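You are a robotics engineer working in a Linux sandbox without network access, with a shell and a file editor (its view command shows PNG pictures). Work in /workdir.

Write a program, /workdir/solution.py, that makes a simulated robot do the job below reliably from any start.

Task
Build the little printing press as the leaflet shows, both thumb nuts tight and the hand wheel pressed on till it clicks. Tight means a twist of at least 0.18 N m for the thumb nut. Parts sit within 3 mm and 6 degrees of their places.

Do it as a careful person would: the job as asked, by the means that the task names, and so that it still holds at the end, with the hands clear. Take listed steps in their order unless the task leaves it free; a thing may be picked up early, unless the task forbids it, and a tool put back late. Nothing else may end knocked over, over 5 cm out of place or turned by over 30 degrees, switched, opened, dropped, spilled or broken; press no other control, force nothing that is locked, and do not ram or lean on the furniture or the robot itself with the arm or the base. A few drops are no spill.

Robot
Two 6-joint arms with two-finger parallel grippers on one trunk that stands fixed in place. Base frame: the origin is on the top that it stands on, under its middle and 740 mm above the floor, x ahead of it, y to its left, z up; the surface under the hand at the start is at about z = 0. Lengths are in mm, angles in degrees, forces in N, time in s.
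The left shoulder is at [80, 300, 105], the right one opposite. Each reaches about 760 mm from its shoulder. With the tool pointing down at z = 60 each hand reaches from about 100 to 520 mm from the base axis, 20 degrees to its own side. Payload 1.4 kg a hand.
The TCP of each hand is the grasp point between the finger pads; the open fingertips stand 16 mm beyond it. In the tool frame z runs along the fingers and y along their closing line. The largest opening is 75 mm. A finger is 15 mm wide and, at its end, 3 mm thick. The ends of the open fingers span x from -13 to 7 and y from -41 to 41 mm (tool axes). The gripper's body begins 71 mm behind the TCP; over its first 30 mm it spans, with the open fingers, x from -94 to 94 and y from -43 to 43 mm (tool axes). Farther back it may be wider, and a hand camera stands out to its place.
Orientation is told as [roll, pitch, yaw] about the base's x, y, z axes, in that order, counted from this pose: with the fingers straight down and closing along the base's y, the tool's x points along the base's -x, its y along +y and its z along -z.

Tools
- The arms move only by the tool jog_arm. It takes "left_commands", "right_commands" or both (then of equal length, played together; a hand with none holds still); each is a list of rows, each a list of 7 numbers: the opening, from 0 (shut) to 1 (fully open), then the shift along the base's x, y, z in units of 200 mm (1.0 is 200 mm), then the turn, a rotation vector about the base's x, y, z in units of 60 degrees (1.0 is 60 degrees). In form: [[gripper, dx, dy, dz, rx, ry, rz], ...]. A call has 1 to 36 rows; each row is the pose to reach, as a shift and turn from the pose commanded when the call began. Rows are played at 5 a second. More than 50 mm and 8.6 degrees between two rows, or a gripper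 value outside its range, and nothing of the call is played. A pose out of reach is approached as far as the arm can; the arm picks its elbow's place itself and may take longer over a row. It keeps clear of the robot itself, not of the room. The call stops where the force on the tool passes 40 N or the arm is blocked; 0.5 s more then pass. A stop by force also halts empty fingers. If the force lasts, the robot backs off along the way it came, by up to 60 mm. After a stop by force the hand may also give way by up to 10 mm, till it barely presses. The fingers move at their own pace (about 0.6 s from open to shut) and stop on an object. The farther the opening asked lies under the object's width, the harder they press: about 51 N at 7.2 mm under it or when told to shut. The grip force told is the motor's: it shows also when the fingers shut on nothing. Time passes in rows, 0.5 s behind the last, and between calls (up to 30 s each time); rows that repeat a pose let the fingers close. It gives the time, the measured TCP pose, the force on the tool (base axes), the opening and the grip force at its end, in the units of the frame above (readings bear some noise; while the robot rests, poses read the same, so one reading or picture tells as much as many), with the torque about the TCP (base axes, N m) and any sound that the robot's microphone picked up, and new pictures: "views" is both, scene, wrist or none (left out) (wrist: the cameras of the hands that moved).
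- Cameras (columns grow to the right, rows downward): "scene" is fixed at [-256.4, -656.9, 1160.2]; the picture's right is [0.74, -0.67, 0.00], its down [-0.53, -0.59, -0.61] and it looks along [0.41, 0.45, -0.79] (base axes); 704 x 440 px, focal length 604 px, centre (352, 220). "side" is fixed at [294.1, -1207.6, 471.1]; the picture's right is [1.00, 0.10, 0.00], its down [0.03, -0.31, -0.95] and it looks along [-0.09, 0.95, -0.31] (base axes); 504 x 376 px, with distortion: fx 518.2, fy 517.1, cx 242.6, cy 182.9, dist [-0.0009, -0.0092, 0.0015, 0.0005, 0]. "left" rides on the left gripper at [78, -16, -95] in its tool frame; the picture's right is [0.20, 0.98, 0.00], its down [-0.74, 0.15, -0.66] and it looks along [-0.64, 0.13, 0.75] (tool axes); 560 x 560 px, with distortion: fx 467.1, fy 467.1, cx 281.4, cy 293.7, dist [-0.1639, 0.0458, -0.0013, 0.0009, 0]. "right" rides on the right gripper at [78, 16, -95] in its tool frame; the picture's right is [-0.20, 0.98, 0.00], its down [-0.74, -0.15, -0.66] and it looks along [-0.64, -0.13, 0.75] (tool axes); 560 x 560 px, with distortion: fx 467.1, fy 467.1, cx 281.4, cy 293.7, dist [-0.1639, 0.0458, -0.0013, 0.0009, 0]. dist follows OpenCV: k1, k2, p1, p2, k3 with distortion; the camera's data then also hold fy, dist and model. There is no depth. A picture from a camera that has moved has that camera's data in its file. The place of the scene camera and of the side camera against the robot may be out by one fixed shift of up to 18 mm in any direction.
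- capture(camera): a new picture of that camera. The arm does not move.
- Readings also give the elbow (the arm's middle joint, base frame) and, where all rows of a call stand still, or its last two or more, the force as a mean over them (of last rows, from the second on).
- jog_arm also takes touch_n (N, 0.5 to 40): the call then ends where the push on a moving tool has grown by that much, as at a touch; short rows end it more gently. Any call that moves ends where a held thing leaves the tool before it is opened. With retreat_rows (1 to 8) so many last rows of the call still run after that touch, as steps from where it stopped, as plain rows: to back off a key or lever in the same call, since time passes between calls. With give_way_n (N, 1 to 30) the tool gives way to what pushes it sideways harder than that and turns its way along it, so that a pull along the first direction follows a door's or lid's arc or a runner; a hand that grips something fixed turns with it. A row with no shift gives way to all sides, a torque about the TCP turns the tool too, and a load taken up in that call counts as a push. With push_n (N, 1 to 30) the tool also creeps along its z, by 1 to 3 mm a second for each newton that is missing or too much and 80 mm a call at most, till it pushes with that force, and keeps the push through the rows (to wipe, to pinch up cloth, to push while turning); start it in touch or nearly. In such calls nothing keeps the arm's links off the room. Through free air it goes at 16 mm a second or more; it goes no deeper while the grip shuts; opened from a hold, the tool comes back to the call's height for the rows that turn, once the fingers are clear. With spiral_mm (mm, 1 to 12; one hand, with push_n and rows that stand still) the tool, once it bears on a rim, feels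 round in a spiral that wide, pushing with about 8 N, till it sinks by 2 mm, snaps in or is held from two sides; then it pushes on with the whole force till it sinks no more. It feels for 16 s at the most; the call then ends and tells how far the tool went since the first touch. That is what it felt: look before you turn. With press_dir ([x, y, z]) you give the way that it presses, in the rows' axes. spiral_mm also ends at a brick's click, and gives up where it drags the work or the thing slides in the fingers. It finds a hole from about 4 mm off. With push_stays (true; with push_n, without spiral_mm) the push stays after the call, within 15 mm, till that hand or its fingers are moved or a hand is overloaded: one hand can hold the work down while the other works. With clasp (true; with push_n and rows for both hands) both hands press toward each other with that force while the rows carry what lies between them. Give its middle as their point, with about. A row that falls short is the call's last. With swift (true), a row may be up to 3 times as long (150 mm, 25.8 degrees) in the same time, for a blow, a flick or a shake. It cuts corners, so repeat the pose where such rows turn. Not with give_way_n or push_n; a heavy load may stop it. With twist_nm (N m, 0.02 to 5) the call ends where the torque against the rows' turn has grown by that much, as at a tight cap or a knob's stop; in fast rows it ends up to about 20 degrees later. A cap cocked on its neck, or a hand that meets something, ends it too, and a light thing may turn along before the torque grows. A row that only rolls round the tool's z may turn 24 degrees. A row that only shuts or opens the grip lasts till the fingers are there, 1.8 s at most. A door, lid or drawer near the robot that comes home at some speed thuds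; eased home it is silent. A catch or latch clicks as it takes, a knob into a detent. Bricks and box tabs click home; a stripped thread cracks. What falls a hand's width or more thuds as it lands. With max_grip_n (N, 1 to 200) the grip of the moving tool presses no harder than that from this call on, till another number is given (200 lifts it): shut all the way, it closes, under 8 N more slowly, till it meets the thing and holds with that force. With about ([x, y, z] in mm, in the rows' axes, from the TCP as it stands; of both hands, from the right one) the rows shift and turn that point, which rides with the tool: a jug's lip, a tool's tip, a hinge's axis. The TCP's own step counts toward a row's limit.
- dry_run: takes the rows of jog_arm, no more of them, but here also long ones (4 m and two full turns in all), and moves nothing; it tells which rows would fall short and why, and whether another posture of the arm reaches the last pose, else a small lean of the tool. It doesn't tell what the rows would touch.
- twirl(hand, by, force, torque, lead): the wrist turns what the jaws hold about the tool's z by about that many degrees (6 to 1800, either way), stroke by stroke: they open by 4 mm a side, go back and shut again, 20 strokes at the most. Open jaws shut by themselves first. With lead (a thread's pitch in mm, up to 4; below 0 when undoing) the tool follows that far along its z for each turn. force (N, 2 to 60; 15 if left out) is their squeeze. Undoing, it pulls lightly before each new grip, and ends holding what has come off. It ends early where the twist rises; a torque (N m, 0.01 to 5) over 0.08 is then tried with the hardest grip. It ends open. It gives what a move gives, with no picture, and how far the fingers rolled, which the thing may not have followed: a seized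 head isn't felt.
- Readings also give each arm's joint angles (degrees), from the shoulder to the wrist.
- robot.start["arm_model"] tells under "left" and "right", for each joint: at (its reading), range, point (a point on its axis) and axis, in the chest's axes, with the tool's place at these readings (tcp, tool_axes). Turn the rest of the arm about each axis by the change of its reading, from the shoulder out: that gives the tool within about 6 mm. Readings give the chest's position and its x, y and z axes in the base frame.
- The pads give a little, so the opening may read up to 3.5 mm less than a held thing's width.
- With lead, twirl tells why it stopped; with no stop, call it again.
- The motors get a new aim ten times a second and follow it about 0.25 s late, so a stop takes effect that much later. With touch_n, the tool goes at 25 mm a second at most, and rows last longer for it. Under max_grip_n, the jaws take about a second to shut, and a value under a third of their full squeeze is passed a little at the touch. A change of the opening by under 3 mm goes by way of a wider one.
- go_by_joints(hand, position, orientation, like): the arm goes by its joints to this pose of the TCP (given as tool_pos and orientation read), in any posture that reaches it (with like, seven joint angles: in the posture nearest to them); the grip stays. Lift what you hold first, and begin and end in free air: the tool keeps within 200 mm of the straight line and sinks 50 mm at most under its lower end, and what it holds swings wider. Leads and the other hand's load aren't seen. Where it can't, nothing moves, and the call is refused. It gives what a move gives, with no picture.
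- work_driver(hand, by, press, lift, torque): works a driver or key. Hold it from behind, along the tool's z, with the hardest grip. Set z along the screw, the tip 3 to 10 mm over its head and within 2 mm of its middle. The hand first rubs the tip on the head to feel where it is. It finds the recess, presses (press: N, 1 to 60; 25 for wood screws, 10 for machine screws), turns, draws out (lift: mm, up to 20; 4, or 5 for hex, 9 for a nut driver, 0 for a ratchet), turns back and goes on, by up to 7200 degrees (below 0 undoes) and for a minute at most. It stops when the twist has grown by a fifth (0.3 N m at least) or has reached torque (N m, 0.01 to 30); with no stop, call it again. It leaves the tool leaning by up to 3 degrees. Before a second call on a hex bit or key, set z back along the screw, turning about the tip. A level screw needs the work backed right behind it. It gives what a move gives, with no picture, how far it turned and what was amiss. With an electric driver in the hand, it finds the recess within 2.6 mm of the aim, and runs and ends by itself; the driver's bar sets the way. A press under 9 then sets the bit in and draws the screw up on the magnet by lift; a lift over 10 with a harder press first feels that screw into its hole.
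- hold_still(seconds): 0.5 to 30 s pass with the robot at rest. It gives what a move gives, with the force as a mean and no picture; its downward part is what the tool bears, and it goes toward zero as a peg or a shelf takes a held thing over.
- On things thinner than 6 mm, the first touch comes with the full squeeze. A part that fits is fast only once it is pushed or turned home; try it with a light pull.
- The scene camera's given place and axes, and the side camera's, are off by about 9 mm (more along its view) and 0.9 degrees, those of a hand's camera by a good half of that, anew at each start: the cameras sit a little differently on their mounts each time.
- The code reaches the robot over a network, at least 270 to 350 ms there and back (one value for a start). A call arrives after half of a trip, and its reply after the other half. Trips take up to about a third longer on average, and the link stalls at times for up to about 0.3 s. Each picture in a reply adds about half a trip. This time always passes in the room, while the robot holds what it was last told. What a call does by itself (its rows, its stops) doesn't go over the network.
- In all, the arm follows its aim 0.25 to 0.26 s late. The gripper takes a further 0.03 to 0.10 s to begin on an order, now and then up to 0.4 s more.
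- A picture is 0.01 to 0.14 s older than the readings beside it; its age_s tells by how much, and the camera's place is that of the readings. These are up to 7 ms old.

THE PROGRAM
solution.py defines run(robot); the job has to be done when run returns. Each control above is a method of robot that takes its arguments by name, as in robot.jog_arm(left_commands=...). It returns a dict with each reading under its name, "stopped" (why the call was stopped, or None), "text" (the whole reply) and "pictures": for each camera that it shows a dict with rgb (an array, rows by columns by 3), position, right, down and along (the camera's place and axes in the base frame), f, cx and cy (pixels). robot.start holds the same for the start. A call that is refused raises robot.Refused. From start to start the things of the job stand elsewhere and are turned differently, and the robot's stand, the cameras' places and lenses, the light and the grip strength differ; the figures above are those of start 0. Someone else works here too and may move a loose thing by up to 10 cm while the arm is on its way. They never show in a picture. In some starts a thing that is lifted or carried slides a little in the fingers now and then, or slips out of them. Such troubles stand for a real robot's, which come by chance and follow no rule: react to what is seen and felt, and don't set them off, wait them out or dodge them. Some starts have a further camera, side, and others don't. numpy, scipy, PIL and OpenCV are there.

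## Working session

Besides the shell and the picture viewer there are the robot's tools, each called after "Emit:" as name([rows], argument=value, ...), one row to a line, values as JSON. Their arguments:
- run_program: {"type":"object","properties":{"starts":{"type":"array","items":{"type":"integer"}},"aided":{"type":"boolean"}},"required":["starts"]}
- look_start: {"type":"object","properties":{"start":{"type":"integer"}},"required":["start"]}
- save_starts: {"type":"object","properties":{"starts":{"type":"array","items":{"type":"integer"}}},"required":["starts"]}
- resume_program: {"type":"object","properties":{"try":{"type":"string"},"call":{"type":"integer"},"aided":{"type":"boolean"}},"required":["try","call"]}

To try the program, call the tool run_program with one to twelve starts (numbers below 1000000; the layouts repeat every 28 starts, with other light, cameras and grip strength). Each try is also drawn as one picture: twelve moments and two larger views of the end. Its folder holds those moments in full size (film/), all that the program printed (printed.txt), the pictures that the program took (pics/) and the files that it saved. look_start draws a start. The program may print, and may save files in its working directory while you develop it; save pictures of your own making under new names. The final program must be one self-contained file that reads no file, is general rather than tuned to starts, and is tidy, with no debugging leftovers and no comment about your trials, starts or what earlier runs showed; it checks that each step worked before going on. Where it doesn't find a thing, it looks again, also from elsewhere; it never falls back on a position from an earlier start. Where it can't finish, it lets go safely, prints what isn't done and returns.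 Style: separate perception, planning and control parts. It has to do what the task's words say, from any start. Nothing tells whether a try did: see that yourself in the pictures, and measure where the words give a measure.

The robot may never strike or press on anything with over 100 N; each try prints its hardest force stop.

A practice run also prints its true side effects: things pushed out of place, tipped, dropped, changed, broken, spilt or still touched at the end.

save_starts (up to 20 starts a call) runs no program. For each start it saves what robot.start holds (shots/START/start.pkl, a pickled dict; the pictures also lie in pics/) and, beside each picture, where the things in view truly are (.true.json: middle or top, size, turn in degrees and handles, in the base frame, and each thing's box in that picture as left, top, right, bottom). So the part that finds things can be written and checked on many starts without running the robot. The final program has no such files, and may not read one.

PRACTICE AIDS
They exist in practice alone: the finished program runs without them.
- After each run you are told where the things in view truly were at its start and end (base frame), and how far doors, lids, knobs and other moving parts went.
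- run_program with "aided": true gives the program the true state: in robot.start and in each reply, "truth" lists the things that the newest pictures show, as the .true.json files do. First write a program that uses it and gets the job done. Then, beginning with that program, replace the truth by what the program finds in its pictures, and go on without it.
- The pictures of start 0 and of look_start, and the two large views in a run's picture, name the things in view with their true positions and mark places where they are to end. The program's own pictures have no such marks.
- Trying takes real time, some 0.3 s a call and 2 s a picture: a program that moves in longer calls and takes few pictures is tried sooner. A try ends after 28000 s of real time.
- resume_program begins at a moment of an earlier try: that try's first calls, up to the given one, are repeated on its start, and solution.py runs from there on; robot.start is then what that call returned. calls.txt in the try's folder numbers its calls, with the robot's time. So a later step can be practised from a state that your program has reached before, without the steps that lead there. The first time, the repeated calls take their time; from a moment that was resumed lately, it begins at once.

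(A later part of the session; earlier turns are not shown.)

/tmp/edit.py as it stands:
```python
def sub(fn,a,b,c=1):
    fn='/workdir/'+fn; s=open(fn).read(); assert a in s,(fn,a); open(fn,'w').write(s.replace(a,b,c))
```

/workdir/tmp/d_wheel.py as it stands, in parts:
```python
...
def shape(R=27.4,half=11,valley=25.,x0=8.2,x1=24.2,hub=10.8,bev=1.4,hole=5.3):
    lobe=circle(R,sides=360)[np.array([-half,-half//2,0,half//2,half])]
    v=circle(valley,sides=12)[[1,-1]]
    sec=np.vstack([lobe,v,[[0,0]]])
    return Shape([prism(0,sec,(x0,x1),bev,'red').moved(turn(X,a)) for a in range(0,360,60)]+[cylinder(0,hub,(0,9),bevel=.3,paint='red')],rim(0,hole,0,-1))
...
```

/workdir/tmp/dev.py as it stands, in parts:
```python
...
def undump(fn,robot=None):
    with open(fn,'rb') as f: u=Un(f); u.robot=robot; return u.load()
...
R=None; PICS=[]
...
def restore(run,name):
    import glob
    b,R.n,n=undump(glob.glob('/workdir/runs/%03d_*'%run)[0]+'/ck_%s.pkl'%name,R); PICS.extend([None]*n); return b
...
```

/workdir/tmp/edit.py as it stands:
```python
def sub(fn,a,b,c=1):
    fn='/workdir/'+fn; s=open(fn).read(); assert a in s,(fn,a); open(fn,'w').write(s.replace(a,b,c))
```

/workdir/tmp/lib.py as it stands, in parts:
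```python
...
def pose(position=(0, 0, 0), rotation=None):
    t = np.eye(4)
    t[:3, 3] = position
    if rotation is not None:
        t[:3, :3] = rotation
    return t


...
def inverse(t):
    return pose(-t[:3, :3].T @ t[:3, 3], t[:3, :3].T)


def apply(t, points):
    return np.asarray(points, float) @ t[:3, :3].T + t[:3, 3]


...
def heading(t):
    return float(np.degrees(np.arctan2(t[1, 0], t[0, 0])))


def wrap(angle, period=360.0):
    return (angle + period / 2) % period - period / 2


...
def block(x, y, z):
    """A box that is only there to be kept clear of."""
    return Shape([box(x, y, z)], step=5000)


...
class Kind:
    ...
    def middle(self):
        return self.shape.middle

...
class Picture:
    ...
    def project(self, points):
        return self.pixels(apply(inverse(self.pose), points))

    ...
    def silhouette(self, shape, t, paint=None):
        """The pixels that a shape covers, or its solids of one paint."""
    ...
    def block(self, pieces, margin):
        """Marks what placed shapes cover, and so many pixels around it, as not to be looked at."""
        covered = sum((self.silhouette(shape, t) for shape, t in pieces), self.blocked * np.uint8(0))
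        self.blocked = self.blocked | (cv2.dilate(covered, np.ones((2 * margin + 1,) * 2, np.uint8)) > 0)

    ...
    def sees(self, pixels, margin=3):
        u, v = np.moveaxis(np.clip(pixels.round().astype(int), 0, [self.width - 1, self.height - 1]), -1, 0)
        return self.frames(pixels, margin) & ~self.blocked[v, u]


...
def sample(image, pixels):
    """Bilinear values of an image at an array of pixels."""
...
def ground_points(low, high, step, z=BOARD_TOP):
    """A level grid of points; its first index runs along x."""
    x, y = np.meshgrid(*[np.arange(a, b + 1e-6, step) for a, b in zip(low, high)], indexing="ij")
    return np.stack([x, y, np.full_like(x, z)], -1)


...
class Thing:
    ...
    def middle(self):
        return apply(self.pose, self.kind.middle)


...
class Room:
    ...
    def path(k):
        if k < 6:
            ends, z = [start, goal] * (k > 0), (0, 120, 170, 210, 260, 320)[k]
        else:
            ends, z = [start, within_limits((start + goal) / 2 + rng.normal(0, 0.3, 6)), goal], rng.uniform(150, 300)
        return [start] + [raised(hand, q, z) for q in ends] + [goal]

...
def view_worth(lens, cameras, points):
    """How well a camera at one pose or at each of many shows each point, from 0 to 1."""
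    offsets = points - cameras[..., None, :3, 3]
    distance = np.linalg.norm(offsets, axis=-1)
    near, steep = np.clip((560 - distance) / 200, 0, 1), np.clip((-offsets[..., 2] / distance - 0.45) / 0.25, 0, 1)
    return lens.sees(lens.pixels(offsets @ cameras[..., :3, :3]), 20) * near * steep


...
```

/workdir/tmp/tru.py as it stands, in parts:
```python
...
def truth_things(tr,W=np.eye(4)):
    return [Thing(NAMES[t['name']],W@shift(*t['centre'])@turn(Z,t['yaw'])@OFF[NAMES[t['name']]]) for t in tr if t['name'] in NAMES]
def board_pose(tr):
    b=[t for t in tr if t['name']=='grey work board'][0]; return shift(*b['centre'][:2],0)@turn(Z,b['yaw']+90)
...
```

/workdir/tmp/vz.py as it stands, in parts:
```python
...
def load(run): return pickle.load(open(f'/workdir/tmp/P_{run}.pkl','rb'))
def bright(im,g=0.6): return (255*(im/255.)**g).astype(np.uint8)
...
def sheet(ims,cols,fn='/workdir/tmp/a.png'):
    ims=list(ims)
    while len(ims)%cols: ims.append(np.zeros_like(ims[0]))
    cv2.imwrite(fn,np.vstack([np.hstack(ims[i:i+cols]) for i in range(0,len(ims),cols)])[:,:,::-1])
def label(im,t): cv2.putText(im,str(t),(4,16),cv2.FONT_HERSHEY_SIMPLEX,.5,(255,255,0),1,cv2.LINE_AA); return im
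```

```bash
cd /workdir && cat src/p85_hands.py src/p90_builder.py; cat tmp/dev.py tmp/tru.py solution.py
```

```text
# =============================================================================
# CONTROL: taking, leaving and fitting parts
# =============================================================================

IN_HAND = (1.5, 0.4, 1.0, 0.7, 3.0, 0.7)
TAP_FORCE = 2.2         # N
NUT_TURNS = 6.0
SEATED = 0.18           # N m: the twist that shows a nut to have reached the bridge
TIGHT = 0.4             # N m: the twist that it is drawn to, well above the 0.18 asked for


def note(*words):
    pass


class Search:
    """Where to try next for an opening that was missed; each miss makes the places around it less likely."""

    def __init__(self, way_out, doubt=0.9, window=0.55):
        steps = np.arange(-3, 3.01, 0.15)
        across = swing(Z, way_out)[:, :2].T
        self.places, self.window = np.array(list(itertools.product(steps, steps))) @ across, window
        self.chance = np.exp(-0.5 * (self.places ** 2).sum(1) / doubt ** 2)

    def hits(self, aims):
        return np.exp(-(np.linalg.norm(self.places - aims[..., None, :], axis=-1) / self.window) ** 3)

    def next(self):
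        return self.places[np.argmax(self.hits(self.places) @ self.chance)]

    def missed(self, aim):
        self.chance *= 1 - 0.85 * self.hits(aim)


class Hands(Workplace):
    """Single handlings of parts. Each is checked; a failed one raises Setback."""

    def as_read(self, arm, picture, t):
        """A pose seen in a picture that was just taken, as the arm's readings have it."""
        return arm.tool @ inverse(picture.tool) @ t

    def take(self, thing, handling, opening):
        arm, kind, grasp = handling.arm, thing.kind, handling.grasp
        self.go(arm, within_reach(arm, handling.tool @ shift(z=-BACK_OFF)))
        arm.set_opening(opening)
        picture = self.look(arm)
        fit = fit_shape(kind.shape, handling.part, [picture], belief((1.2, 1.2, 0.4, 0.7, 0.7, 2)))
        note("pregrasp", fit.score, fit.support, difference(handling.part, fit.pose) / RADIANS)
        if fit.support > 30 and fit.score < WELL_SEEN:
            raise Setback(f"the {kind.name} is no longer where it was")
        tool = self.as_read(arm, picture, kind.nearest(fit.pose, handling.part)) @ grasp.tool
        for back, tolerance in ((18, 1.5), (0, 1.0)):
            arm.line(tool @ shift(z=-back))
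            arm.settle(tolerance)
        arm.set_opening(0)
        note("closed", arm.opening, grasp.width, difference(tool, arm.tool) / RADIANS)
        if abs(arm.opening - grasp.width + 1) > 4.5:
            self.let_go(arm, opening)
            raise Setback(f"the fingers did not close on the {kind.name}")
        arm.load = Load(thing, inverse(grasp.tool), grasp, arm.opening)
        self.lift(arm, 45)
        self.see_load(arm, self.look(arm))

    def lift(self, arm, height):
        steps = [shift(z=z) @ arm.aim for z in (min(height, 15), height)]
        arm.line(*[arm.calibration.tool(within_reach(arm, t)) for t in steps], speed=0.2)

    def see_load(self, arm, picture):
        """Measures how the held part sits in the fingers."""
        load = arm.load
        kind, expected = load.thing.kind, picture.tool @ load.pose
        prior = belief(IN_HAND, picture.tool)
        fit = fit_around(kind.shape, expected, [picture], prior)
        note("in hand", fit.score, fit.support, difference(load.pose, inverse(picture.tool) @ fit.pose) / RADIANS, arm.opening)
        if abs(arm.opening - load.width) > 3 or (fit.support > 30 and fit.score < 0.3):
            raise Setback(f"the {kind.name} is not held as it should be")
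        load.pose = inverse(picture.tool) @ kind.nearest(fit.pose, expected)

    def let_go(self, arm, opening, way=None, distance=BACK_OFF):
        """Opens the fingers and draws them back, along the tool unless a way is given."""
        if arm.load:
            arm.load.thing.pose = arm.tool @ arm.load.pose
        arm.load = None
        arm.line(arm.tool)
        arm.set_opening(opening)
        arm.rest, arm.bias = arm.sent, np.zeros(6)
        way = -arm.tool[:3, 2] if way is None else way
        steps = [pose(way * d) @ arm.tool for d in np.linspace(0, distance, 4)[1:]]
        arm.line(*[arm.calibration.tool(within_reach(arm, t)) for t in steps])

    def leave(self, handling):
        """Sets the held part down at a free place."""
        arm, load = handling.arm, handling.arm.load
        self.go(arm, within_reach(arm, shift(z=BACK_OFF) @ handling.tool))
        self.see_load(arm, self.look(arm))
        tool = handling.part @ inverse(load.pose)
        tool = shift(z=max(0.0, self.scene.ground(tool[:3, 3]) + 0.5 - lowest_point(tool, load.width))) @ tool
        arm.line(shift(z=5) @ tool)
        arm.settle(1.5)
        arm.line(shift(z=-2) @ tool, speed=0.1)
        self.let_go(arm, min(load.grasp.width + 14, MAX_OPENING))


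class Fitting:
    """Brings a held part to its seat, steering by the frame as the hand's own camera sees it."""

    def __init__(self, hands, handling):
        self.hands, self.arm, self.load = hands, handling.arm, handling.arm.load
        self.kind, self.frame = self.load.thing.kind, hands.scene.frame.pose
        self.seat = inverse(self.frame) @ handling.part

    @property
    def pivot(self):
        return apply(self.load.pose, self.kind.middle)

    def tool_at(self, height, aside=0.0):
        return self.frame @ pose(height * self.kind.way_out + aside) @ self.seat @ inverse(self.load.pose)

    def position(self):
        """The part's distance from its seat, and its offset across the way there."""
        part = inverse(self.frame) @ self.arm.tool @ self.load.pose
        offset = apply(part, self.kind.middle) - apply(self.seat, self.kind.middle)
        height = float(offset @ self.kind.way_out)
        return height, offset - height * self.kind.way_out

    def hover(self, height, aside=0.0, tolerance=1.0):
        self.arm.line(self.tool_at(height, aside))
        self.arm.settle(tolerance, self.pivot)

    def sight(self):
        hands, arm = self.hands, self.arm
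        picture = hands.look(arm)
        hands.see_load(arm, picture)
        fit = fit_around(FRAME.shape, hands.scene.frame.pose, [picture], belief((1, 1, 0.5, 0.15, 0.15, 0.5)), 0.45)
        note("frame", fit.score, fit.support, difference(hands.scene.frame.pose, fit.pose) / RADIANS)
        if fit.support > 60 and fit.score < 0.3:
            raise Setback("the frame is no longer where it was")
        self.frame = hands.as_read(arm, picture, fit.pose)

    def line_up(self):
        kind, arm = self.kind, self.arm
        self.hands.go(arm, within_reach(arm, self.tool_at(kind.entry + APPROACH)))
        self.sight()
        for height in sorted({kind.entry, kind.close_fit or kind.entry}, reverse=True):
            self.hover(height + HOVER)
            self.sight()

    def tap(self, aside, level):
        """Presses the part lightly against the opening; returns its position then."""
        arm, kind = self.arm, self.kind
        self.hover(kind.entry + 3 if kind is WHEEL else level + 3, aside, 0.8)
        softness = arm.compliance(apply(arm.tool, self.pivot), self.frame[:3, :3] @ kind.way_out)
        arm.line(self.tool_at(level - kind.sink - TAP_FORCE * softness, aside), speed=0.1)
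        note("tap", aside, *self.position())
        return self.position()

    def enter(self, tries=25):
        """Taps around the expected place until the part sinks into its close fit."""
        search, level = Search(self.kind.way_out), self.kind.close_fit
        if self.kind is NUT:
            level = max(self.tap(3 * s * X, level)[0] for s in BOTH)
        for _ in range(tries):
            height, offset = self.tap(search.next(), level)
            if height < level - self.kind.sink:
                return offset
            search.missed(offset)
        raise Setback(f"the {self.kind.name} does not go in")


class Turning:
    """Turns a nut on its stud with strokes about the stud's axis, along which the tool need not lie."""

    def __init__(self, arm, axis, tool, stroke):
        self.arm, self.axis, self.tool, self.stroke = arm, axis, tool, stroke
        self.turned = 0.0

    @property
    def angle(self):
        return wrap(-heading(self.arm.tool @ inverse(self.tool)) - self.stroke / 2) + self.stroke / 2

    def postures(self, end, degrees_per_row, press=0.0):
        start = self.angle
        pace = np.convolve(np.ones(int(abs(end - start) / degrees_per_row) + 1), [1, 1])
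        angles = start + (end - start) * np.cumsum(pace) / pace.sum()
        tools = [shift(z=-press) @ clockwise(self.axis, a) @ self.tool for a in angles]
        return [within_limits(self.arm.calibration.joints(t), 0.3) for t in tools]

    def turn(self, most, degrees_per_row, torque, press=0.0):
        """Turns on within the stroke; False if the torque was reached."""
        start = self.angle
        free = self.arm.follow(self.postures(min(start + most, self.stroke), degrees_per_row, press), twist_nm=torque)
        self.turned += self.angle - start
        note("turn", self.turned, free, (apply(self.arm.tool @ inverse(self.tool), self.axis[:3, 3]) - self.axis[:3, 3]).round(1))
        return free

    def grip_anew(self):
        """Opens, goes back to where a stroke begins and shuts."""
        here, back = self.postures(self.angle, 1)[-1:], self.postures(0, 7.8)
        wide = TURNING_OPENING / MAX_OPENING
        self.arm.follow(here * 2 + back + back[-1:] * 4, [0.0] + [wide] * (len(back) + 3) + [0.0] * 2)
        self.check_grip()

    def check_grip(self):
        if abs(self.arm.opening - NUT.grips[0].width + 1) > 3.5:
            raise Setback("the thumb nut is not between the fingers")

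    def tighten(self):
        """Runs the nut down, then draws it tight slowly; False if it never got tight."""
        creep = 0.0
        while self.turned < 360 * (NUT_TURNS + 2):
            if self.angle > self.stroke - 8:
                self.grip_anew()
            before = self.turned
            if creep > 0:
                if not self.turn(creep + 2, 1.2, TIGHT):
                    return True
                creep -= max(self.turned - before, 1.0)
            else:
                near = self.turned + self.stroke > 360 * (NUT_TURNS - 0.5)
                creep = 0.0 if self.turn(360, 5.0 if near else 7.5, SEATED, 2.0) else 60.0
        return False


def describe(h):
    return None
# =============================================================================
# CONTROL: the steps of the leaflet
# =============================================================================

class Builder(Hands):

    def bring(self, thing, table):
        """Takes a part, changing hands or grasps as needed, until it is held fit for its seat."""
        for _ in range(10):
            transfer = Transfer(self.arms, self.scene, thing, [table])
            chain = transfer.plan()
            if chain is None:
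                raise Setback(f"the {thing.kind.name} cannot be brought to its seat")
            note("plan", [describe(h) for h in chain])
            if not transfer.holder:
                self.take(thing, chain[0], transfer.approach(chain[0])[0])
            elif chain[0].seat is not None:
                return chain[0]
            else:
                self.leave(chain[0])
                if not self.locate(thing, chain[1].arm):
                    raise Setback(f"the {thing.kind.name} is not where it was set down")
        raise Setback(f"the {thing.kind.name} cannot be taken the right way")

    def set_in(self, fitting, table):
        arm, kind, load = fitting.arm, fitting.kind, fitting.load
        fitting.line_up()
        aside = fitting.enter() if kind.close_fit else 0.0
        height = min(table.release(fitting.seat @ inverse(load.pose), load.grasp.width)[0], kind.drop + SPARE_DROP)
        if kind.close_fit is None:
            fitting.hover(height + 3, tolerance=0.5)
        arm.line(fitting.tool_at(height - (3 if height == 0 else 0), aside), speed=0.15)
        note("release", height, fitting.position())
        self.let_go(arm, load.grasp.width + LET_GO, fitting.frame[:3, :3] @ kind.way_out, kind.entry + 20 - height)
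        load.thing.pose, load.thing.seat = self.scene.frame.pose @ fitting.seat, table.seat

    def table(self, kind, seat):
        return SeatTable(kind, seat, [(t.kind, t.seat) for t in self.scene.built()])
"""Development harness: recording proxy, checkpoints, truth seeding."""
import sys,pickle,time,copyreg,os,traceback; sys.path.insert(0,'/workdir/tmp')
import lib
from tru import *
KINDS={k.name:k for k in STOCK}
def get_kind(n): return KINDS[n]
copyreg.pickle(Kind,lambda k:(get_kind,(k.name,)))
SHAPES={k.name:k.shape for k in STOCK}; SHAPES.update(mast=MAST,palm=PALM,back=HAND_BACK,foot=ARM_FOOT)
for d,n in ((FINGERS,'f'),(FINGERTIPS,'t'),(FINGER_ROOTS,'r'),(ARM_LINKS,'l')):
    for k,v in d.items(): SHAPES[n+str(k)]=v
SID={id(v):k for k,v in SHAPES.items()}
class Pk(pickle.Pickler):
    def persistent_id(s,o):
        if isinstance(o,Rec): return 'robot'
        if isinstance(o,Shape): return SID.get(id(o))
class Un(pickle.Unpickler):
    robot=None
    def persistent_load(s,k): return s.robot if k=='robot' else SHAPES[k]
def _ss(s,d):
    s.__dict__.update(d); s.middle=(s.low+s.high)/2; s.radius=float(np.linalg.norm(s.corners-s.middle,axis=1).max())
Shape.__setstate__=_ss
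def dump(o,fn):
    with open(fn,'wb') as f: Pk(f).dump(o)
def undump(fn,robot=None):
    with open(fn,'rb') as f: u=Un(f); u.robot=robot; return u.load()
class Rec:
    def __init__(s,r): s.r=r; s.start=r.start; s.Refused=r.Refused; s.n=0; s.log=[]; s.truth=r.start.get('truth'); s.last=None
    def __getattr__(s,name):
        f=getattr(s.r,name)
        def call(**k):
            s.n+=1
            rep=f(**k); s.last=rep
            if 'truth' in rep: s.truth=rep['truth']
            s.log.append((s.n,name,k,{a:b for a,b in rep.items() if a!='pictures'}))
            return rep
        return call
T0=time.time()
def say(*a):
    with open('dev.txt','a') as f: print('[%d %.0f/%.0fs]'%(R.n if R else 0,time.process_time(),time.time()-T0),*a,file=f)
R=None; PICS=[]
def hook_pictures():
    place=Arm.place
    def place2(s,p):
        place(s,p)
        if not hasattr(p,'num'): p.num=len(PICS); p.hand=s.hand; p.call=R.n; p.truth=R.truth; PICS.append(None); keep.append(p)
    Arm.place=place2
keep=[]
def flush():
    os.makedirs('P',exist_ok=True)
    while keep:
        p=keep.pop(0); d=dict(p.__dict__); d['rgb']=cv2.imencode('.png',p.rgb)[1]; d['blocked']=cv2.imencode('.png',p.blocked.astype(np.uint8))[1]
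        dump(d,'P/%03d.pkl'%p.num)
def getpic(run,n):
    import glob
    d=undump(glob.glob('/workdir/runs/%03d_*'%run)[0]+'/P/%03d.pkl'%n); p=Picture.__new__(Picture); p.__dict__.update(d)
    p.rgb=cv2.imdecode(d['rgb'],1); p.blocked=cv2.imdecode(d['blocked'],0)>0; return p
def begin(robot):
    global R
    R=Rec(robot); hook_pictures(); return R
def finish():
    flush(); pickle.dump(R.log,open('log.pkl','wb'))
def checkpoint(b,name):
    flush(); dump((b,R.n,len(PICS)),'ck_%s.pkl'%name); say('CK',name,'call',R.n)
def restore(run,name):
    import glob
    b,R.n,n=undump(glob.glob('/workdir/runs/%03d_*'%run)[0]+'/ck_%s.pkl'%name,R); PICS.extend([None]*n); return b
def truth_to_world(cal,st):
    B=board_pose(st['truth'])@shift(15.3,0,0)
    t=read_pose(st,cal.hand); d=cal.tool(backward(cal.hand,t))[:3,3]-apply(inverse(B),t[:3,3])
    return shift(*np.round(d[:2]/50)*50)@inverse(B)
def err(b,thing,tr=None):
    """error of a thing against the newest truth (in the thing's true axes)"""
    ts=[t for t in truth_things(tr or R.truth,b.W) if t.kind is thing.kind]
    if not ts: return None
    t=min(ts,key=lambda t:np.linalg.norm(t.middle-thing.middle))
    return np.r_[thing.middle-t.middle,gap(thing.kind.nearest(thing.pose,t.pose),t.pose)[1]].round(1)
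def seeded(b):
    b.W=truth_to_world(b.arms[0].calibration,R.start); n=int(os.getcwd().split('start')[-1])%28
    tr=pickle.load(open('/workdir/tmp/T.pkl','rb'))[n]; seed(b.scene,tr,b.W)
lib.note=lambda *a: say(' ',*[round(x,2) if isinstance(x,float) else x for x in a])
lib.describe=rel
def seat_err(b,th):
    f=[t for t in truth_things(R.truth) if t.kind is FRAME]; ts=[t for t in truth_things(R.truth) if t.kind is th.kind]
    if not f or not ts: return None
    return min(((apply(inverse(f[0].pose),t.middle)-apply(th.seat,th.kind.middle)).round(1) for t in ts),key=np.linalg.norm)
def relocate(b,th):
    for _ in range(3):
        if b.locate(th): return True
        ts=[t for t in truth_things(R.truth,b.W) if t.kind is th.kind]
        say('reseed'); 
        if ts: th.pose=min(ts,key=lambda t:np.linalg.norm(t.middle-th.middle)).pose
    return False
import sys,pickle,time; sys.path.insert(0,'/workdir/tmp')
from lib import *
np.set_printoptions(precision=2,suppress=True,linewidth=200)
NAMES={'press frame':FRAME,'brass lower bearing':BRASS,'white upper bearing':WHITE,'steel roller':STEEL,'black rubber roller':BLACK,'press bed':BED,'red felt pad':PAD,'teal top bridge':BRIDGE,'thumb nut':NUT,'red hand wheel':WHEEL}
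OFF={FRAME:shift(z=-67),BRASS:shift(z=-11.6),WHITE:shift(z=-20),NUT:shift(z=-8),STEEL:turn(Z,90),BLACK:turn(Z,90)@shift(-10),BRIDGE:shift(z=-4),PAD:shift(z=-2),BED:shift(z=-11),WHEEL:turn(Z,-90)@shift(-12.5)}
def truth_things(tr,W=np.eye(4)):
    return [Thing(NAMES[t['name']],W@shift(*t['centre'])@turn(Z,t['yaw'])@OFF[NAMES[t['name']]]) for t in tr if t['name'] in NAMES]
def board_pose(tr):
    b=[t for t in tr if t['name']=='grey work board'][0]; return shift(*b['centre'][:2],0)@turn(Z,b['yaw']+90)
def seed(scene,tr,W):
    scene.things=truth_things(tr,W); B=W@board_pose(tr); c=B[:2,3]
    scene.board=np.array([c-(270,460),c+(270,460)])
    scene.fixtures=[(MAST,W),(Shape([prism(1,[(58,0),(270,0),(200,275),(185,275)],(-215,215)),box((-700,400),(570,700),(0,800)),box((275,400),900,(0,800))],step=1000),B)]
class FakeRobot:
    def __init__(s,n): s.start=pickle.load(open(f'/workdir/shots/{n}/start.pkl','rb'))
def fake(n):
    r=FakeRobot(n); arms=[Arm(r,h) for h in SIDES]; arms[0].other,arms[1].other=arms[1],arms[0]
    tr=pickle.load(open('/workdir/tmp/T.pkl','rb'))[n]; B=board_pose(tr); W=turn(Z,-heading(B))
    for a in arms:
        foot=arm_base(a.hand); a.calibration.values[:2]=(apply(W,foot)-foot)[:2]; a.calibration.values[5]=-heading(B); a.q=a.rest=a.parking
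    sc=Scene(); seed(sc,tr,W); return arms,sc
def rel(h):
    t=h.tool; return f"{h.arm.hand[0]} tcp{t[:3,3].round()} lean{angle_between(t[:3,2],-Z):.0f} w{h.grasp.width} q{np.degrees(h.arm.calibration.joints(t)).round()} g{h.grasp.tool[:3,3].round()}"
import sys; sys.path.insert(0,'/workdir/tmp')
from dev import *
def run(robot):
    R=begin(robot)
    try:
        b=Builder(R); P=b.survey(); b.W=truth_to_world(b.arms[0].calibration,R.start); b.start_truth=R.start['truth']
        say('pictures',[(p.hand[0],p.sighting is not None) for p in P].count(('l',True)),[len(a.calibration.sightings) for a in b.arms],len(P))
        checkpoint(b,'survey')
    except Exception: say(traceback.format_exc())
    finish()
```

View /workdir/start0/pics/000_scene.png

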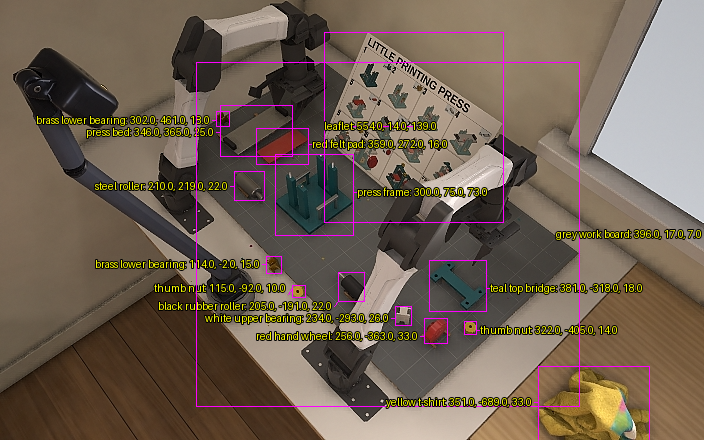

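```bash
cd /workdir && cat tmp/vz.py tmp/t1.py tmp/mock.py tmp/mock0.py; ls runs | tail -20; ls runs/025_start56 runs/025_start56/P; python3 -c "
import pickle
T=pickle.load(open('tmp/T.pkl','rb'))
for t in T[0]: print(t)
"; cat runs/024_start1/solution.py; cat runs/023_start1/solution.py
```

```text
import sys,pickle,time; sys.path.insert(0,'/workdir/tmp')
from lib import *
np.set_printoptions(precision=2,suppress=True,linewidth=200)
def load(run): return pickle.load(open(f'/workdir/tmp/P_{run}.pkl','rb'))
def bright(im,g=0.6): return (255*(im/255.)**g).astype(np.uint8)
def view(p,centre,half_mm=None,size=500,items=(),half=None,flip=True,g=0.6,px=None):
    u,v=p.project(np.array(centre,float)) if px is None else px
    if half is None: half=half_mm*467/np.linalg.norm(np.array(centre)-p.pose[:3,3])
    s=size/2/half*(-1 if flip else 1)
    M=np.array([[s,0,size/2-s*u],[0,s,size/2-s*v]])
    im=cv2.warpAffine(bright(p.rgb,g),M,(size,size),flags=cv2.INTER_CUBIC)
    for shape,t in items:
        o=outline(shape,t,p)
        for (a,b),c in zip(o.pixels@M[:,:2].T+M[:,2],o.contour):
            cv2.circle(im,(int(a*16),int(b*16)),14,(255,0,255) if c else (0,255,0),-1,cv2.LINE_AA,4)
    return im
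def sheet(ims,cols,fn='/workdir/tmp/a.png'):
    ims=list(ims)
    while len(ims)%cols: ims.append(np.zeros_like(ims[0]))
    cv2.imwrite(fn,np.vstack([np.hstack(ims[i:i+cols]) for i in range(0,len(ims),cols)])[:,:,::-1])
def label(im,t): cv2.putText(im,str(t),(4,16),cv2.FONT_HERSHEY_SIMPLEX,.5,(255,255,0),1,cv2.LINE_AA); return im
from tru import *
from multiprocessing import Pool
def one(n):
    arms,sc=fake(n); filled=[]; out='%2d rL%d '%(n,np.linalg.norm((sc.frame.pose[:3,3]-arm_base('left'))[:2])); t0=time.time(); det=[]
    for kind in (BRASS,STEEL,BED,PAD,BLACK,WHITE,BRIDGE,NUT,WHEEL):
        things=[t for t in sc.things if t.kind is kind]
        while len(things)<len(kind.seats): things.append(Thing(kind,shift(300,-20,6))); sc.things.append(things[-1])
        for th,seat in zip(things,kind.seats):
            tb=SeatTable(kind,seat,filled); tr=Transfer(arms,sc,th,[tb]); pl=tr.plan()
            if pl is None: out+=' %s:NONE'%kind.name[:3].upper()
            else:
                h,c=tb.release(inverse(sc.frame.pose)@pl[-1].tool,pl[-1].grasp.width)
                out+=' %s:%s%d/%d/%.0f'%(kind.name[:3],''.join(x.arm.hand[0] for x in pl[::2]),angle_between(pl[-1].tool[:3,2],-Z),h,c)
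            th.pose=sc.frame.pose@seat; th.seat=seat; filled=filled+[(kind,seat)]
    return out+' %ds'%(time.time()-t0)
if __name__=='__main__':
    with Pool(2) as p:
        for o in p.imap(one,[int(a) for a in sys.argv[1:]] or range(28)): print(o,flush=True)
"""Offline smoke test of solution.py: a kinematic robot with blank pictures. usage: mock.py run ckname"""
import sys,os,glob; sys.path.insert(0,'/workdir/tmp'); sys.path.insert(0,'/workdir')
from dev import *
import dev
class Mock:
    class Refused(Exception): pass
    def __init__(s,run,ck):
        d=glob.glob('/workdir/runs/%03d_*'%run)[0]; s.n=int(d.split('start')[-1])
        b,n,_=undump(d+'/ck_%s.pkl'%ck); s.p={a.hand:forward(a.hand,a.q) for a in b.arms}; s.o={a.hand:a.opening for a in b.arms}
        s.st=pickle.load(open(f'/workdir/shots/{s.n%28}/start.pkl','rb')); s.truth=pickle.load(open('/workdir/tmp/T.pkl','rb'))[s.n%28]; s.start=dict(s.st,truth=s.truth)
    def reply(s):
        r=dict(stopped=None,text='',truth=s.truth)
        for h,t in s.p.items():
            r.update({h+'_tool_pos':t[:3,3].tolist(),h+'_orientation':Rotation.from_matrix(t[:3,:3]@TOOL_DOWN).as_euler('xyz',degrees=True).tolist(),h+'_opening':s.o[h],h+'_contact_force':[0,0,0],h+'_moment':[0,0,0],h+'_grasp_force':0})
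        return r
    def jog_arm(s,**k):
        for h in SIDES:
            if h+'_commands' in k:
                rows=np.array(k[h+'_commands']); assert len(rows)<=36
                P=[s.p[h]]+[displaced(s.p[h],r[1:]*ROW_UNITS) for r in rows]
                assert all(gap(a,b)[0]<=50 and gap(a,b)[1]<=8.6 for a,b in zip(P,P[1:])),[gap(a,b) for a,b in zip(P,P[1:])]
                s.p[h]=P[-1]; s.o[h]=rows[-1,0]*75
        return s.reply()
    def capture(s,camera): return dict(pictures={camera:s.st['pictures'][camera]})
    def __getattr__(s,n): return lambda **k:s.reply()
if __name__=='__main__':
    m=Mock(int(sys.argv[1]),sys.argv[2]); d=f'/tmp/mock_start{m.n}'; os.makedirs(d,exist_ok=True); os.chdir(d); open('dev.txt','w')
    def fake_fit(shape,guess,pictures,prior,*a,**k): return Fit(guess,.8,100,prior)
    lib.fit_shape=fake_fit; Calibration.sight=lambda *a:None
    so=Arm.set_opening
    def set_opening(s,o):
        so(s,o)
        if o==0: s.opening=m.o[s.hand]=sys._getframe(1).f_locals['grasp'].width if 'grasp' in sys._getframe(1).f_locals else 25
    Arm.set_opening=set_opening
    jog=m.jog_arm
    def jog2(**k):
        o=dict(m.o); jog(**k)
        for h in SIDES:
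            if m.o[h]==0: m.o[h]=o[h]
        return m.reply()
    m.jog_arm=jog2
    Turning.check_grip=lambda s:None
    import solution; solution.run(m); print(open('dev.txt').read()[-int(sys.argv[3]) if len(sys.argv)>3 else -1500:])
"""Offline smoke test from the start. usage: mock0.py layout"""
from mock import *
class Mock0(Mock):
    def __init__(s,n):
        s.n=n; s.st=pickle.load(open(f'/workdir/shots/{n%28}/start.pkl','rb')); s.truth=pickle.load(open('/workdir/tmp/T.pkl','rb'))[n%28]; s.start=dict(s.st,truth=s.truth)
        s.p={h:read_pose(s.st,h) for h in SIDES}; s.o={h:75 for h in SIDES}
m=Mock0(int(sys.argv[1])); d=f'/tmp/mock_start{m.n}'; os.makedirs(d,exist_ok=True); os.chdir(d); open('dev.txt','w')
Calibration.sight=lambda *a:None; Calibration.move_world=lambda *a:None
import solution; solution.run(m); print(open('dev.txt').read()[-1500:])
017_start1
018_start1
019_start1
020_start1
021_start1
022_start1
023_start1
024_start1
025_start56
025_start57
025_start58
025_start59
025_start60
025_start61
025_start62
025_start63
025_start64
025_start65
025_start66
025_start67
runs/025_start56:
P
calls.txt
ck_survey.pkl
dev.txt
film
film.png
log.pkl
pics
printed.txt
solution.py

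runs/025_start56/P:
000.pkl
001.pkl
002.pkl
003.pkl
004.pkl
005.pkl
006.pkl
007.pkl
008.pkl
009.pkl
010.pkl
011.pkl
012.pkl
013.pkl
014.pkl
015.pkl
016.pkl
017.pkl
018.pkl
019.pkl
020.pkl
021.pkl
022.pkl
023.pkl
024.pkl
025.pkl
026.pkl
027.pkl
028.pkl
029.pkl
{'name': 'press frame', 'centre': [300.0, 75.0, 73.0], 'size': [140.0, 130.0, 134.0], 'yaw': -180.0, 'tilt': 0, 'foot_top_z': [6.0, 140.0], 'box': [275, 154, 353, 235]}
{'name': 'brass lower bearing', 'centre': [114.0, -2.0, 15.0], 'size': [19.0, 28.0, 23.0], 'yaw': -21.0, 'tilt': 26, 'foot_top_z': [0.0, 29.0], 'box': [266, 256, 281, 273]}
{'name': 'white upper bearing', 'centre': [359.0, -168.0, 26.0], 'size': [19.0, 28.0, 40.0], 'yaw': 154.0, 'tilt': 0, 'foot_top_z': [6.0, 46.0]}
{'name': 'brass lower bearing', 'centre': [302.0, 461.0, 18.0], 'size': [19.0, 28.0, 23.0], 'yaw': 3.0, 'tilt': 0, 'foot_top_z': [6.0, 29.0], 'box': [216, 111, 229, 126]}
{'name': 'white upper bearing', 'centre': [234.0, -293.0, 26.0], 'size': [19.0, 28.0, 40.0], 'yaw': -142.0, 'tilt': 0, 'foot_top_z': [6.0, 46.0], 'box': [395, 306, 411, 325]}
{'name': 'steel roller', 'centre': [210.0, 219.0, 22.0], 'size': [32.0, 32.0, 116.0], 'yaw': 179.0, 'tilt': 90, 'foot_top_z': [4.0, 40.0], 'box': [234, 171, 264, 200]}
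{'name': 'black rubber roller', 'centre': [205.0, -191.0, 22.0], 'size': [32.0, 32.0, 136.0], 'yaw': 179.0, 'tilt': 90, 'foot_top_z': [4.0, 40.0], 'box': [338, 272, 364, 301]}
{'name': 'press bed', 'centre': [346.0, 365.0, 25.0], 'size': [78.0, 190.0, 22.0], 'yaw': 92.0, 'tilt': 0, 'foot_top_z': [14.0, 36.0], 'box': [220, 105, 292, 156]}
{'name': 'red felt pad', 'centre': [359.0, 272.0, 16.0], 'size': [56.0, 130.0, 4.0], 'yaw': -91.0, 'tilt': 0, 'foot_top_z': [14.0, 18.0], 'box': [256, 128, 308, 164]}
{'name': 'teal top bridge', 'centre': [381.0, -318.0, 18.0], 'size': [111.0, 64.0, 8.0], 'yaw': -91.0, 'tilt': 0, 'foot_top_z': [14.0, 22.0], 'box': [429, 260, 486, 311]}
{'name': 'thumb nut', 'centre': [115.0, -92.0, 10.0], 'size': [26.0, 24.0, 16.0], 'yaw': 51.0, 'tilt': 42, 'foot_top_z': [-6.0, 27.0], 'box': [292, 285, 305, 297]}
{'name': 'thumb nut', 'centre': [322.0, -405.0, 14.0], 'size': [26.0, 24.0, 16.0], 'yaw': 103.0, 'tilt': 0, 'foot_top_z': [6.0, 22.0], 'box': [464, 321, 476, 334]}
{'name': 'red hand wheel', 'centre': [256.0, -363.0, 33.0], 'size': [55.0, 52.0, 25.0], 'yaw': -1.0, 'tilt': 90, 'foot_top_z': [2.0, 64.0], 'box': [424, 318, 447, 343]}
{'name': 'grey work board', 'centre': [396.0, 17.0, 7.0], 'size': [920.0, 540.0, 14.0], 'yaw': -91.0, 'tilt': 0, 'foot_top_z': [0.0, 14.0], 'box': [196, 62, 579, 406]}
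{'name': 'leaflet', 'centre': [554.0, 14.0, 139.0], 'size': [420.0, 193.0, 265.0], 'yaw': -91.0, 'tilt': 0, 'foot_top_z': [6.0, 271.0], 'box': [324, 32, 503, 222]}
{'name': 'yellow t-shirt', 'centre': [351.0, -689.0, 33.0], 'corners': [[272.0, -735.0, 8.0], [439.0, -754.0, 13.0], [435.0, -619.0, 4.0], [288.0, -610.0, 16.0]], 'top_z': 113.0, 'box': [538, 366, 649, 440]}
import sys; sys.path.insert(0,'/workdir/tmp')
from dev import *
def tru(name):
    f=[t for t in truth_things(R.truth) if t.kind is FRAME]
    out=[]
    for t in R.truth:
        if name in t['name'] and t['centre'][2]>70: out.append((apply(inverse(f[0].pose),t['centre']).round(1).tolist() if f else t['centre'],t['yaw'],t['tilt']))
    return out,[(t['centre'],t['yaw'],t['tilt']) for t in R.truth if t['name']=='press frame']
def run(robot):
    R=begin(robot); globals()['R']=R
    try:
        b=restore(19,'bridge0')
        for a in b.arms: a.heard=[]
        th=[t for t in b.scene.things if t.kind is NUT and t.seat is None][1]
        ok=relocate(b,th); say(th.kind.name,ok,err(b,th))
        tb=b.table(NUT,NUT.seats[0]); h=b.bring(th,tb); f=Fitting(b,h); f.line_up(); arm=f.arm
        f.enter()
        axis=pose(apply(arm.tool@f.load.pose,NUT.middle))
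        first=Turning(arm,axis,arm.tool,FIRST_STROKE); first.turn(360,3,SEATED,5)
        b.let_go(arm,TURNING_OPENING,Z,25); th.pose=b.scene.frame.pose@tb.seat
        st=plan_strokes([Room(a,b.scene,[th],a.other.parking) for a in b.arms],th.pose); arm=st.arm; tool=th.pose@st.tool
        say('strokes',arm.hand,st.angle,angle_between(tool[:3,2],-Z),np.degrees(arm.calibration.joints(tool)).round())
        b.go(arm,within_reach(arm,shift(z=35)@tool)); arm.set_opening(TURNING_OPENING)
        p=b.look(arm); say(tru('nut')); fit=fit_around(FRAME.shape,b.scene.frame.pose,[p],belief((1,1,.5,.15,.15,.5)),.45); say(fit.score,fit.support)
        nut=b.as_read(arm,p,fit.pose)@tb.seat; tool=nut@st.tool
        arm.line(shift(z=1)@tool); arm.settle(); arm.set_opening(0)
        t=Turning(arm,nut,shift(z=1)@tool,st.angle); t.turned=first.turned
        say('tight',t.tighten(),arm.heard); b.look(arm); say(tru('nut'))
        t.grip_anew()
        def mom(): return np.round(np.array(R.last[arm.hand+'_moment'])[2],2),np.degrees(arm.sent-arm.q)[5].round(1)
        for a in (1,2,3,4,5,6,8,10,13,16,20,24,28,32,36,40,45,50,55,60,70,80):
            if a>st.angle: break
            arm.line(clockwise(nut,a)@t.tool,speed=.15); m=mom(); b.look(arm); say(a,round(t.angle,1),m,tru('nut')[0],arm.heard)
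    except Exception: say(traceback.format_exc())
    finish()
import sys; sys.path.insert(0,'/workdir/tmp')
from dev import *
def tru(name):
    f=[t for t in truth_things(R.truth) if t.kind is FRAME]
    out=[]
    for t in R.truth:
        if name in t['name'] and t['centre'][2]>70: out.append((apply(inverse(f[0].pose),t['centre']).round(1).tolist() if f else t['centre'],t['yaw'],t['tilt']))
    return out,[(t['centre'],t['yaw'],t['tilt']) for t in R.truth if t['name']=='press frame']
KNOWN=set()
def sounds():
    new={k:v for k,v in R.last.items() if not k.startswith(('left','right','chest')) and k not in('t','text','truth','pictures','stopped','taken')}; return new
def run(robot):
    R=begin(robot); globals()['R']=R
    try:
        b=restore(19,'bridge0')
        th=[t for t in b.scene.things if t.kind is WHEEL][0]
        ok=relocate(b,th); say(th.kind.name,ok,err(b,th))
        tb=b.table(WHEEL,WHEEL.seats[0]); h=b.bring(th,tb); f=Fitting(b,h); f.line_up(); arm=f.arm
        b.look(arm); say(tru('wheel'),tru('black'))
        aside=f.enter(); say('in',f.position())
        out=f.frame[:3,0]
        for hh in (10,5,0):
            arm.line(f.tool_at(hh,aside),speed=0.1); say(hh,f.position(),arm.force,sounds()); b.look(arm); say(tru('wheel'),tru('black'))
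        base=arm.rest; links=arm.calibration.links(base); pt=apply(arm.aim@f.load.pose,WHEEL.middle); before=0
        for F in (2,4,6,8,10,12,14,17,20,23,26):
            d=thrust(links,pt,-out*F); 
            arm.follow([base+thrust(links,pt,-out*x) for x in np.linspace(before,F,5)[1:]]); before=F
            s=sounds(); say('F',F,np.degrees(d).round(1),f.position(),arm.force,R.last[arm.hand+'_moment'],s); b.look(arm); say('   ',tru('wheel'),tru('black'))
            if s: say(R.last['text'][:300]); break
        arm.follow([base+thrust(links,pt,-out*x) for x in np.linspace(before,-5,12)[1:]]); say('pull',f.position(),arm.force); b.look(arm); say('   ',tru('wheel'),tru('black'))
        arm.follow([base+thrust(links,pt,-out*x) for x in np.linspace(-5,0,4)[1:]])
        b.let_go(arm,62); b.look(arm); say('   ',tru('wheel'),tru('black'))
    except Exception: say(traceback.format_exc())
    finish()
```

```bash
cd /workdir && python3 - <<'E'
import sys; sys.path.insert(0,'tmp')
from edit import sub
sub('tmp/dev.py','''def getpic(run,n):
    import glob
    d=undump(glob.glob('/workdir/runs/%03d_*'%run)[0]+'/P/%03d.pkl'%n)''','''def folder(run,start=None):
    import glob
    return glob.glob('/workdir/runs/%03d_start%s'%(run,'*' if start is None else start))[0]
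def getpic(run,n,start=None):
    d=undump(folder(run,start)+'/P/%03d.pkl'%n)''')
sub('tmp/dev.py','''def restore(run,name):
    import glob
    b,R.n,n=undump(glob.glob('/workdir/runs/%03d_*'%run)[0]+'/ck_%s.pkl'%name,R)''','''def restore(run,name):
    b,R.n,n=undump(folder(run,int(os.getcwd().split('start')[-1]))+'/ck_%s.pkl'%name,R)''')
E
cat > tmp/sv.py <<'E'
from dev import *
from vz import *
TT=pickle.load(open('/workdir/tmp/T.pkl','rb'))
def survey_of(start,run=25):
    b,n,k=undump(folder(run,start)+'/ck_survey.pkl')
    return b,[getpic(run,i,start) for i in range(k)],TT[start%28]
E
cat > tmp/o1.py <<'E'
from sv import *
ims=[]
for s in map(int,sys.argv[1:]):
    b,P,tr=survey_of(s); t0=time.time()
    pts=ground_points((0,-500),(800,850),2.0); vals=[]
    for p in P:
        p.block(p.body,4); px=p.project(pts); ok=p.sees(px)&(np.linalg.norm(pts-p.pose[:3,3],axis=-1)<750)
        v=sample(p.smooth,px); v[~ok]=np.nan; vals.append(v)
    vals=np.array(vals); m=np.nan_to_num(np.nanmedian(vals,0)); print(time.time()-t0, np.round([np.nanmedian(v.reshape(-1,3),0) for v in vals[::4]]).tolist())
    ims.append(label(np.ascontiguousarray(bright(m,.7)[::-1,::-1]),s))
sheet(ims,2)
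E
cd tmp && python3 o1.py 56 59 61 65 2>&1 | grep -v Warn
```

```text
  vals=np.array(vals); m=np.nan_to_num(np.nanmedian(vals,0)); print(time.time()-t0, np.round([np.nanmedian(v.reshape(-1,3),0) for v in vals[::4]]).tolist())
3.754809856414795 [[66.0, 64.0, 62.0], [74.0, 73.0, 71.0], [79.0, 80.0, 79.0], [92.0, 81.0, 73.0], [94.0, 93.0, 90.0], [94.0, 93.0, 89.0], [93.0, 93.0, 91.0], [85.0, 83.0, 79.0]]
3.5988688468933105 [[68.0, 68.0, 66.0], [69.0, 69.0, 69.0], [93.0, 95.0, 96.0], [86.0, 83.0, 80.0], [88.0, 89.0, 89.0], [75.0, 74.0, 74.0], [104.0, 95.0, 88.0], [84.0, 83.0, 82.0]]
3.5007236003875732 [[85.0, 91.0, 89.0], [77.0, 85.0, 85.0], [82.0, 90.0, 91.0], [81.0, 86.0, 83.0], [75.0, 72.0, 67.0], [82.0, 78.0, 73.0], [115.0, 98.0, 76.0], [94.0, 76.0, 65.0]]
3.3853719234466553 [[82.0, 80.0, 74.0], [73.0, 73.0, 69.0], [75.0, 71.0, 66.0], [124.0, 114.0, 100.0], [109.0, 96.0, 89.0], [154.0, 131.0, 107.0], [136.0, 119.0, 100.0], [86.0, 81.0, 74.0]]
```

View /workdir/tmp/a.png

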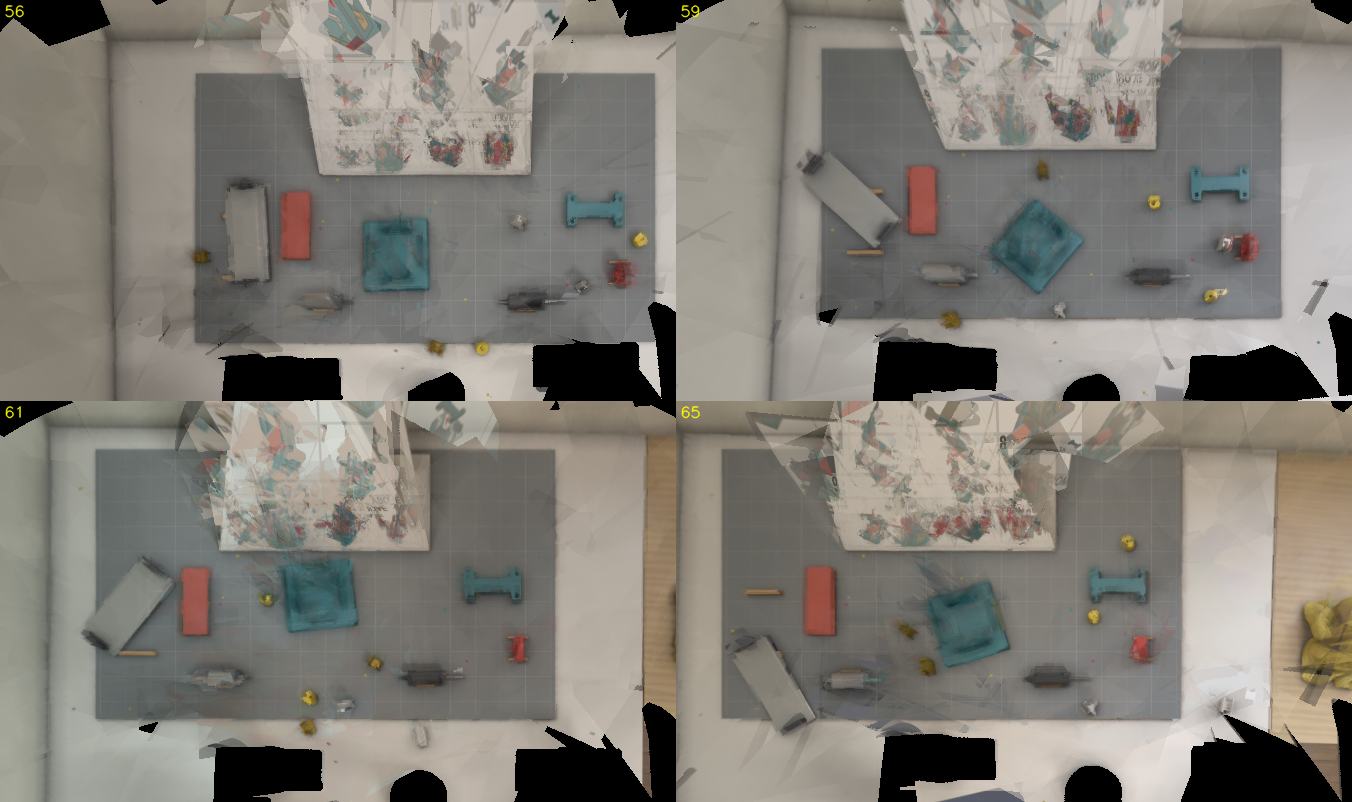

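```bash
cd /workdir
cat > tmp/o2.py <<'E'
from sv import *
for n in range(28):
    tr=TT[n]; B=board_pose(tr); l=[t for t in tr if t['name']=='leaflet'][0]; s=[t for t in tr if 'shirt' in t['name']]
    print(n,B[:2,3].round(),round(heading(B)),apply(inverse(B),l['centre']).round(),round(wrap(l['yaw']+90-heading(B))),[np.max(np.array(t['corners'])[:,1]) for t in s],end=' | ' if n%2==0 else '\n')
# paint statistics
rows={}
for s in range(56,68):
    b,P,tr=survey_of(s); th=truth_things(tr,b.W); B=b.W@board_pose(tr)
    for p in P:
        p.block(p.body,4)
        g=p.project(apply(B,ground_points((-260,-450),(50,450),15).reshape(-1,3))); g=g[p.sees(g)]
        if len(g)<40: continue
        grey=np.median(sample(p.log,g),0)
        for t in th:
            if view_worth(p,p.pose,t.middle[None])[0]>.5:
                for paint in {x.paint for x in t.kind.shape.solids}-{None}:
                    m=cv2.erode(p.silhouette(t.kind.shape,t.pose,paint),np.ones((5,5),np.uint8))>0
                    m&=~p.blocked
                    if m.sum()>60:
                        v=np.median(p.log[m],0)-grey; rows.setdefault((t.kind.name,paint),[]).append((v[0]-v[1],v[2]-v[1],v.mean()))
for k,v in rows.items(): print(k,len(v),*[np.percentile(np.array(v)[:,i],[5,50,95]).round(2) for i in range(3)])
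E
cd tmp && python3 o2.py
```

```text
0 [396.  17.] -1 [158.  -0. 139.] 0 [np.float64(-610.0)] | 1 [459. 121.] 1 [159.   1. 139.] 0 [np.float64(-460.0)]Traceback (most recent call last):
  File "/workdir/tmp/o2.py", line 3, in <module>
    tr=TT[n]; B=board_pose(tr); l=[t for t in tr if t['name']=='leaflet'][0]; s=[t for t in tr if 'shirt' in t['name']]
                                  ~~~~~~~~~~~~~~~~~~~~~~~~~~~~~~~~~~~~~~~^^^
IndexError: list index out of range
```

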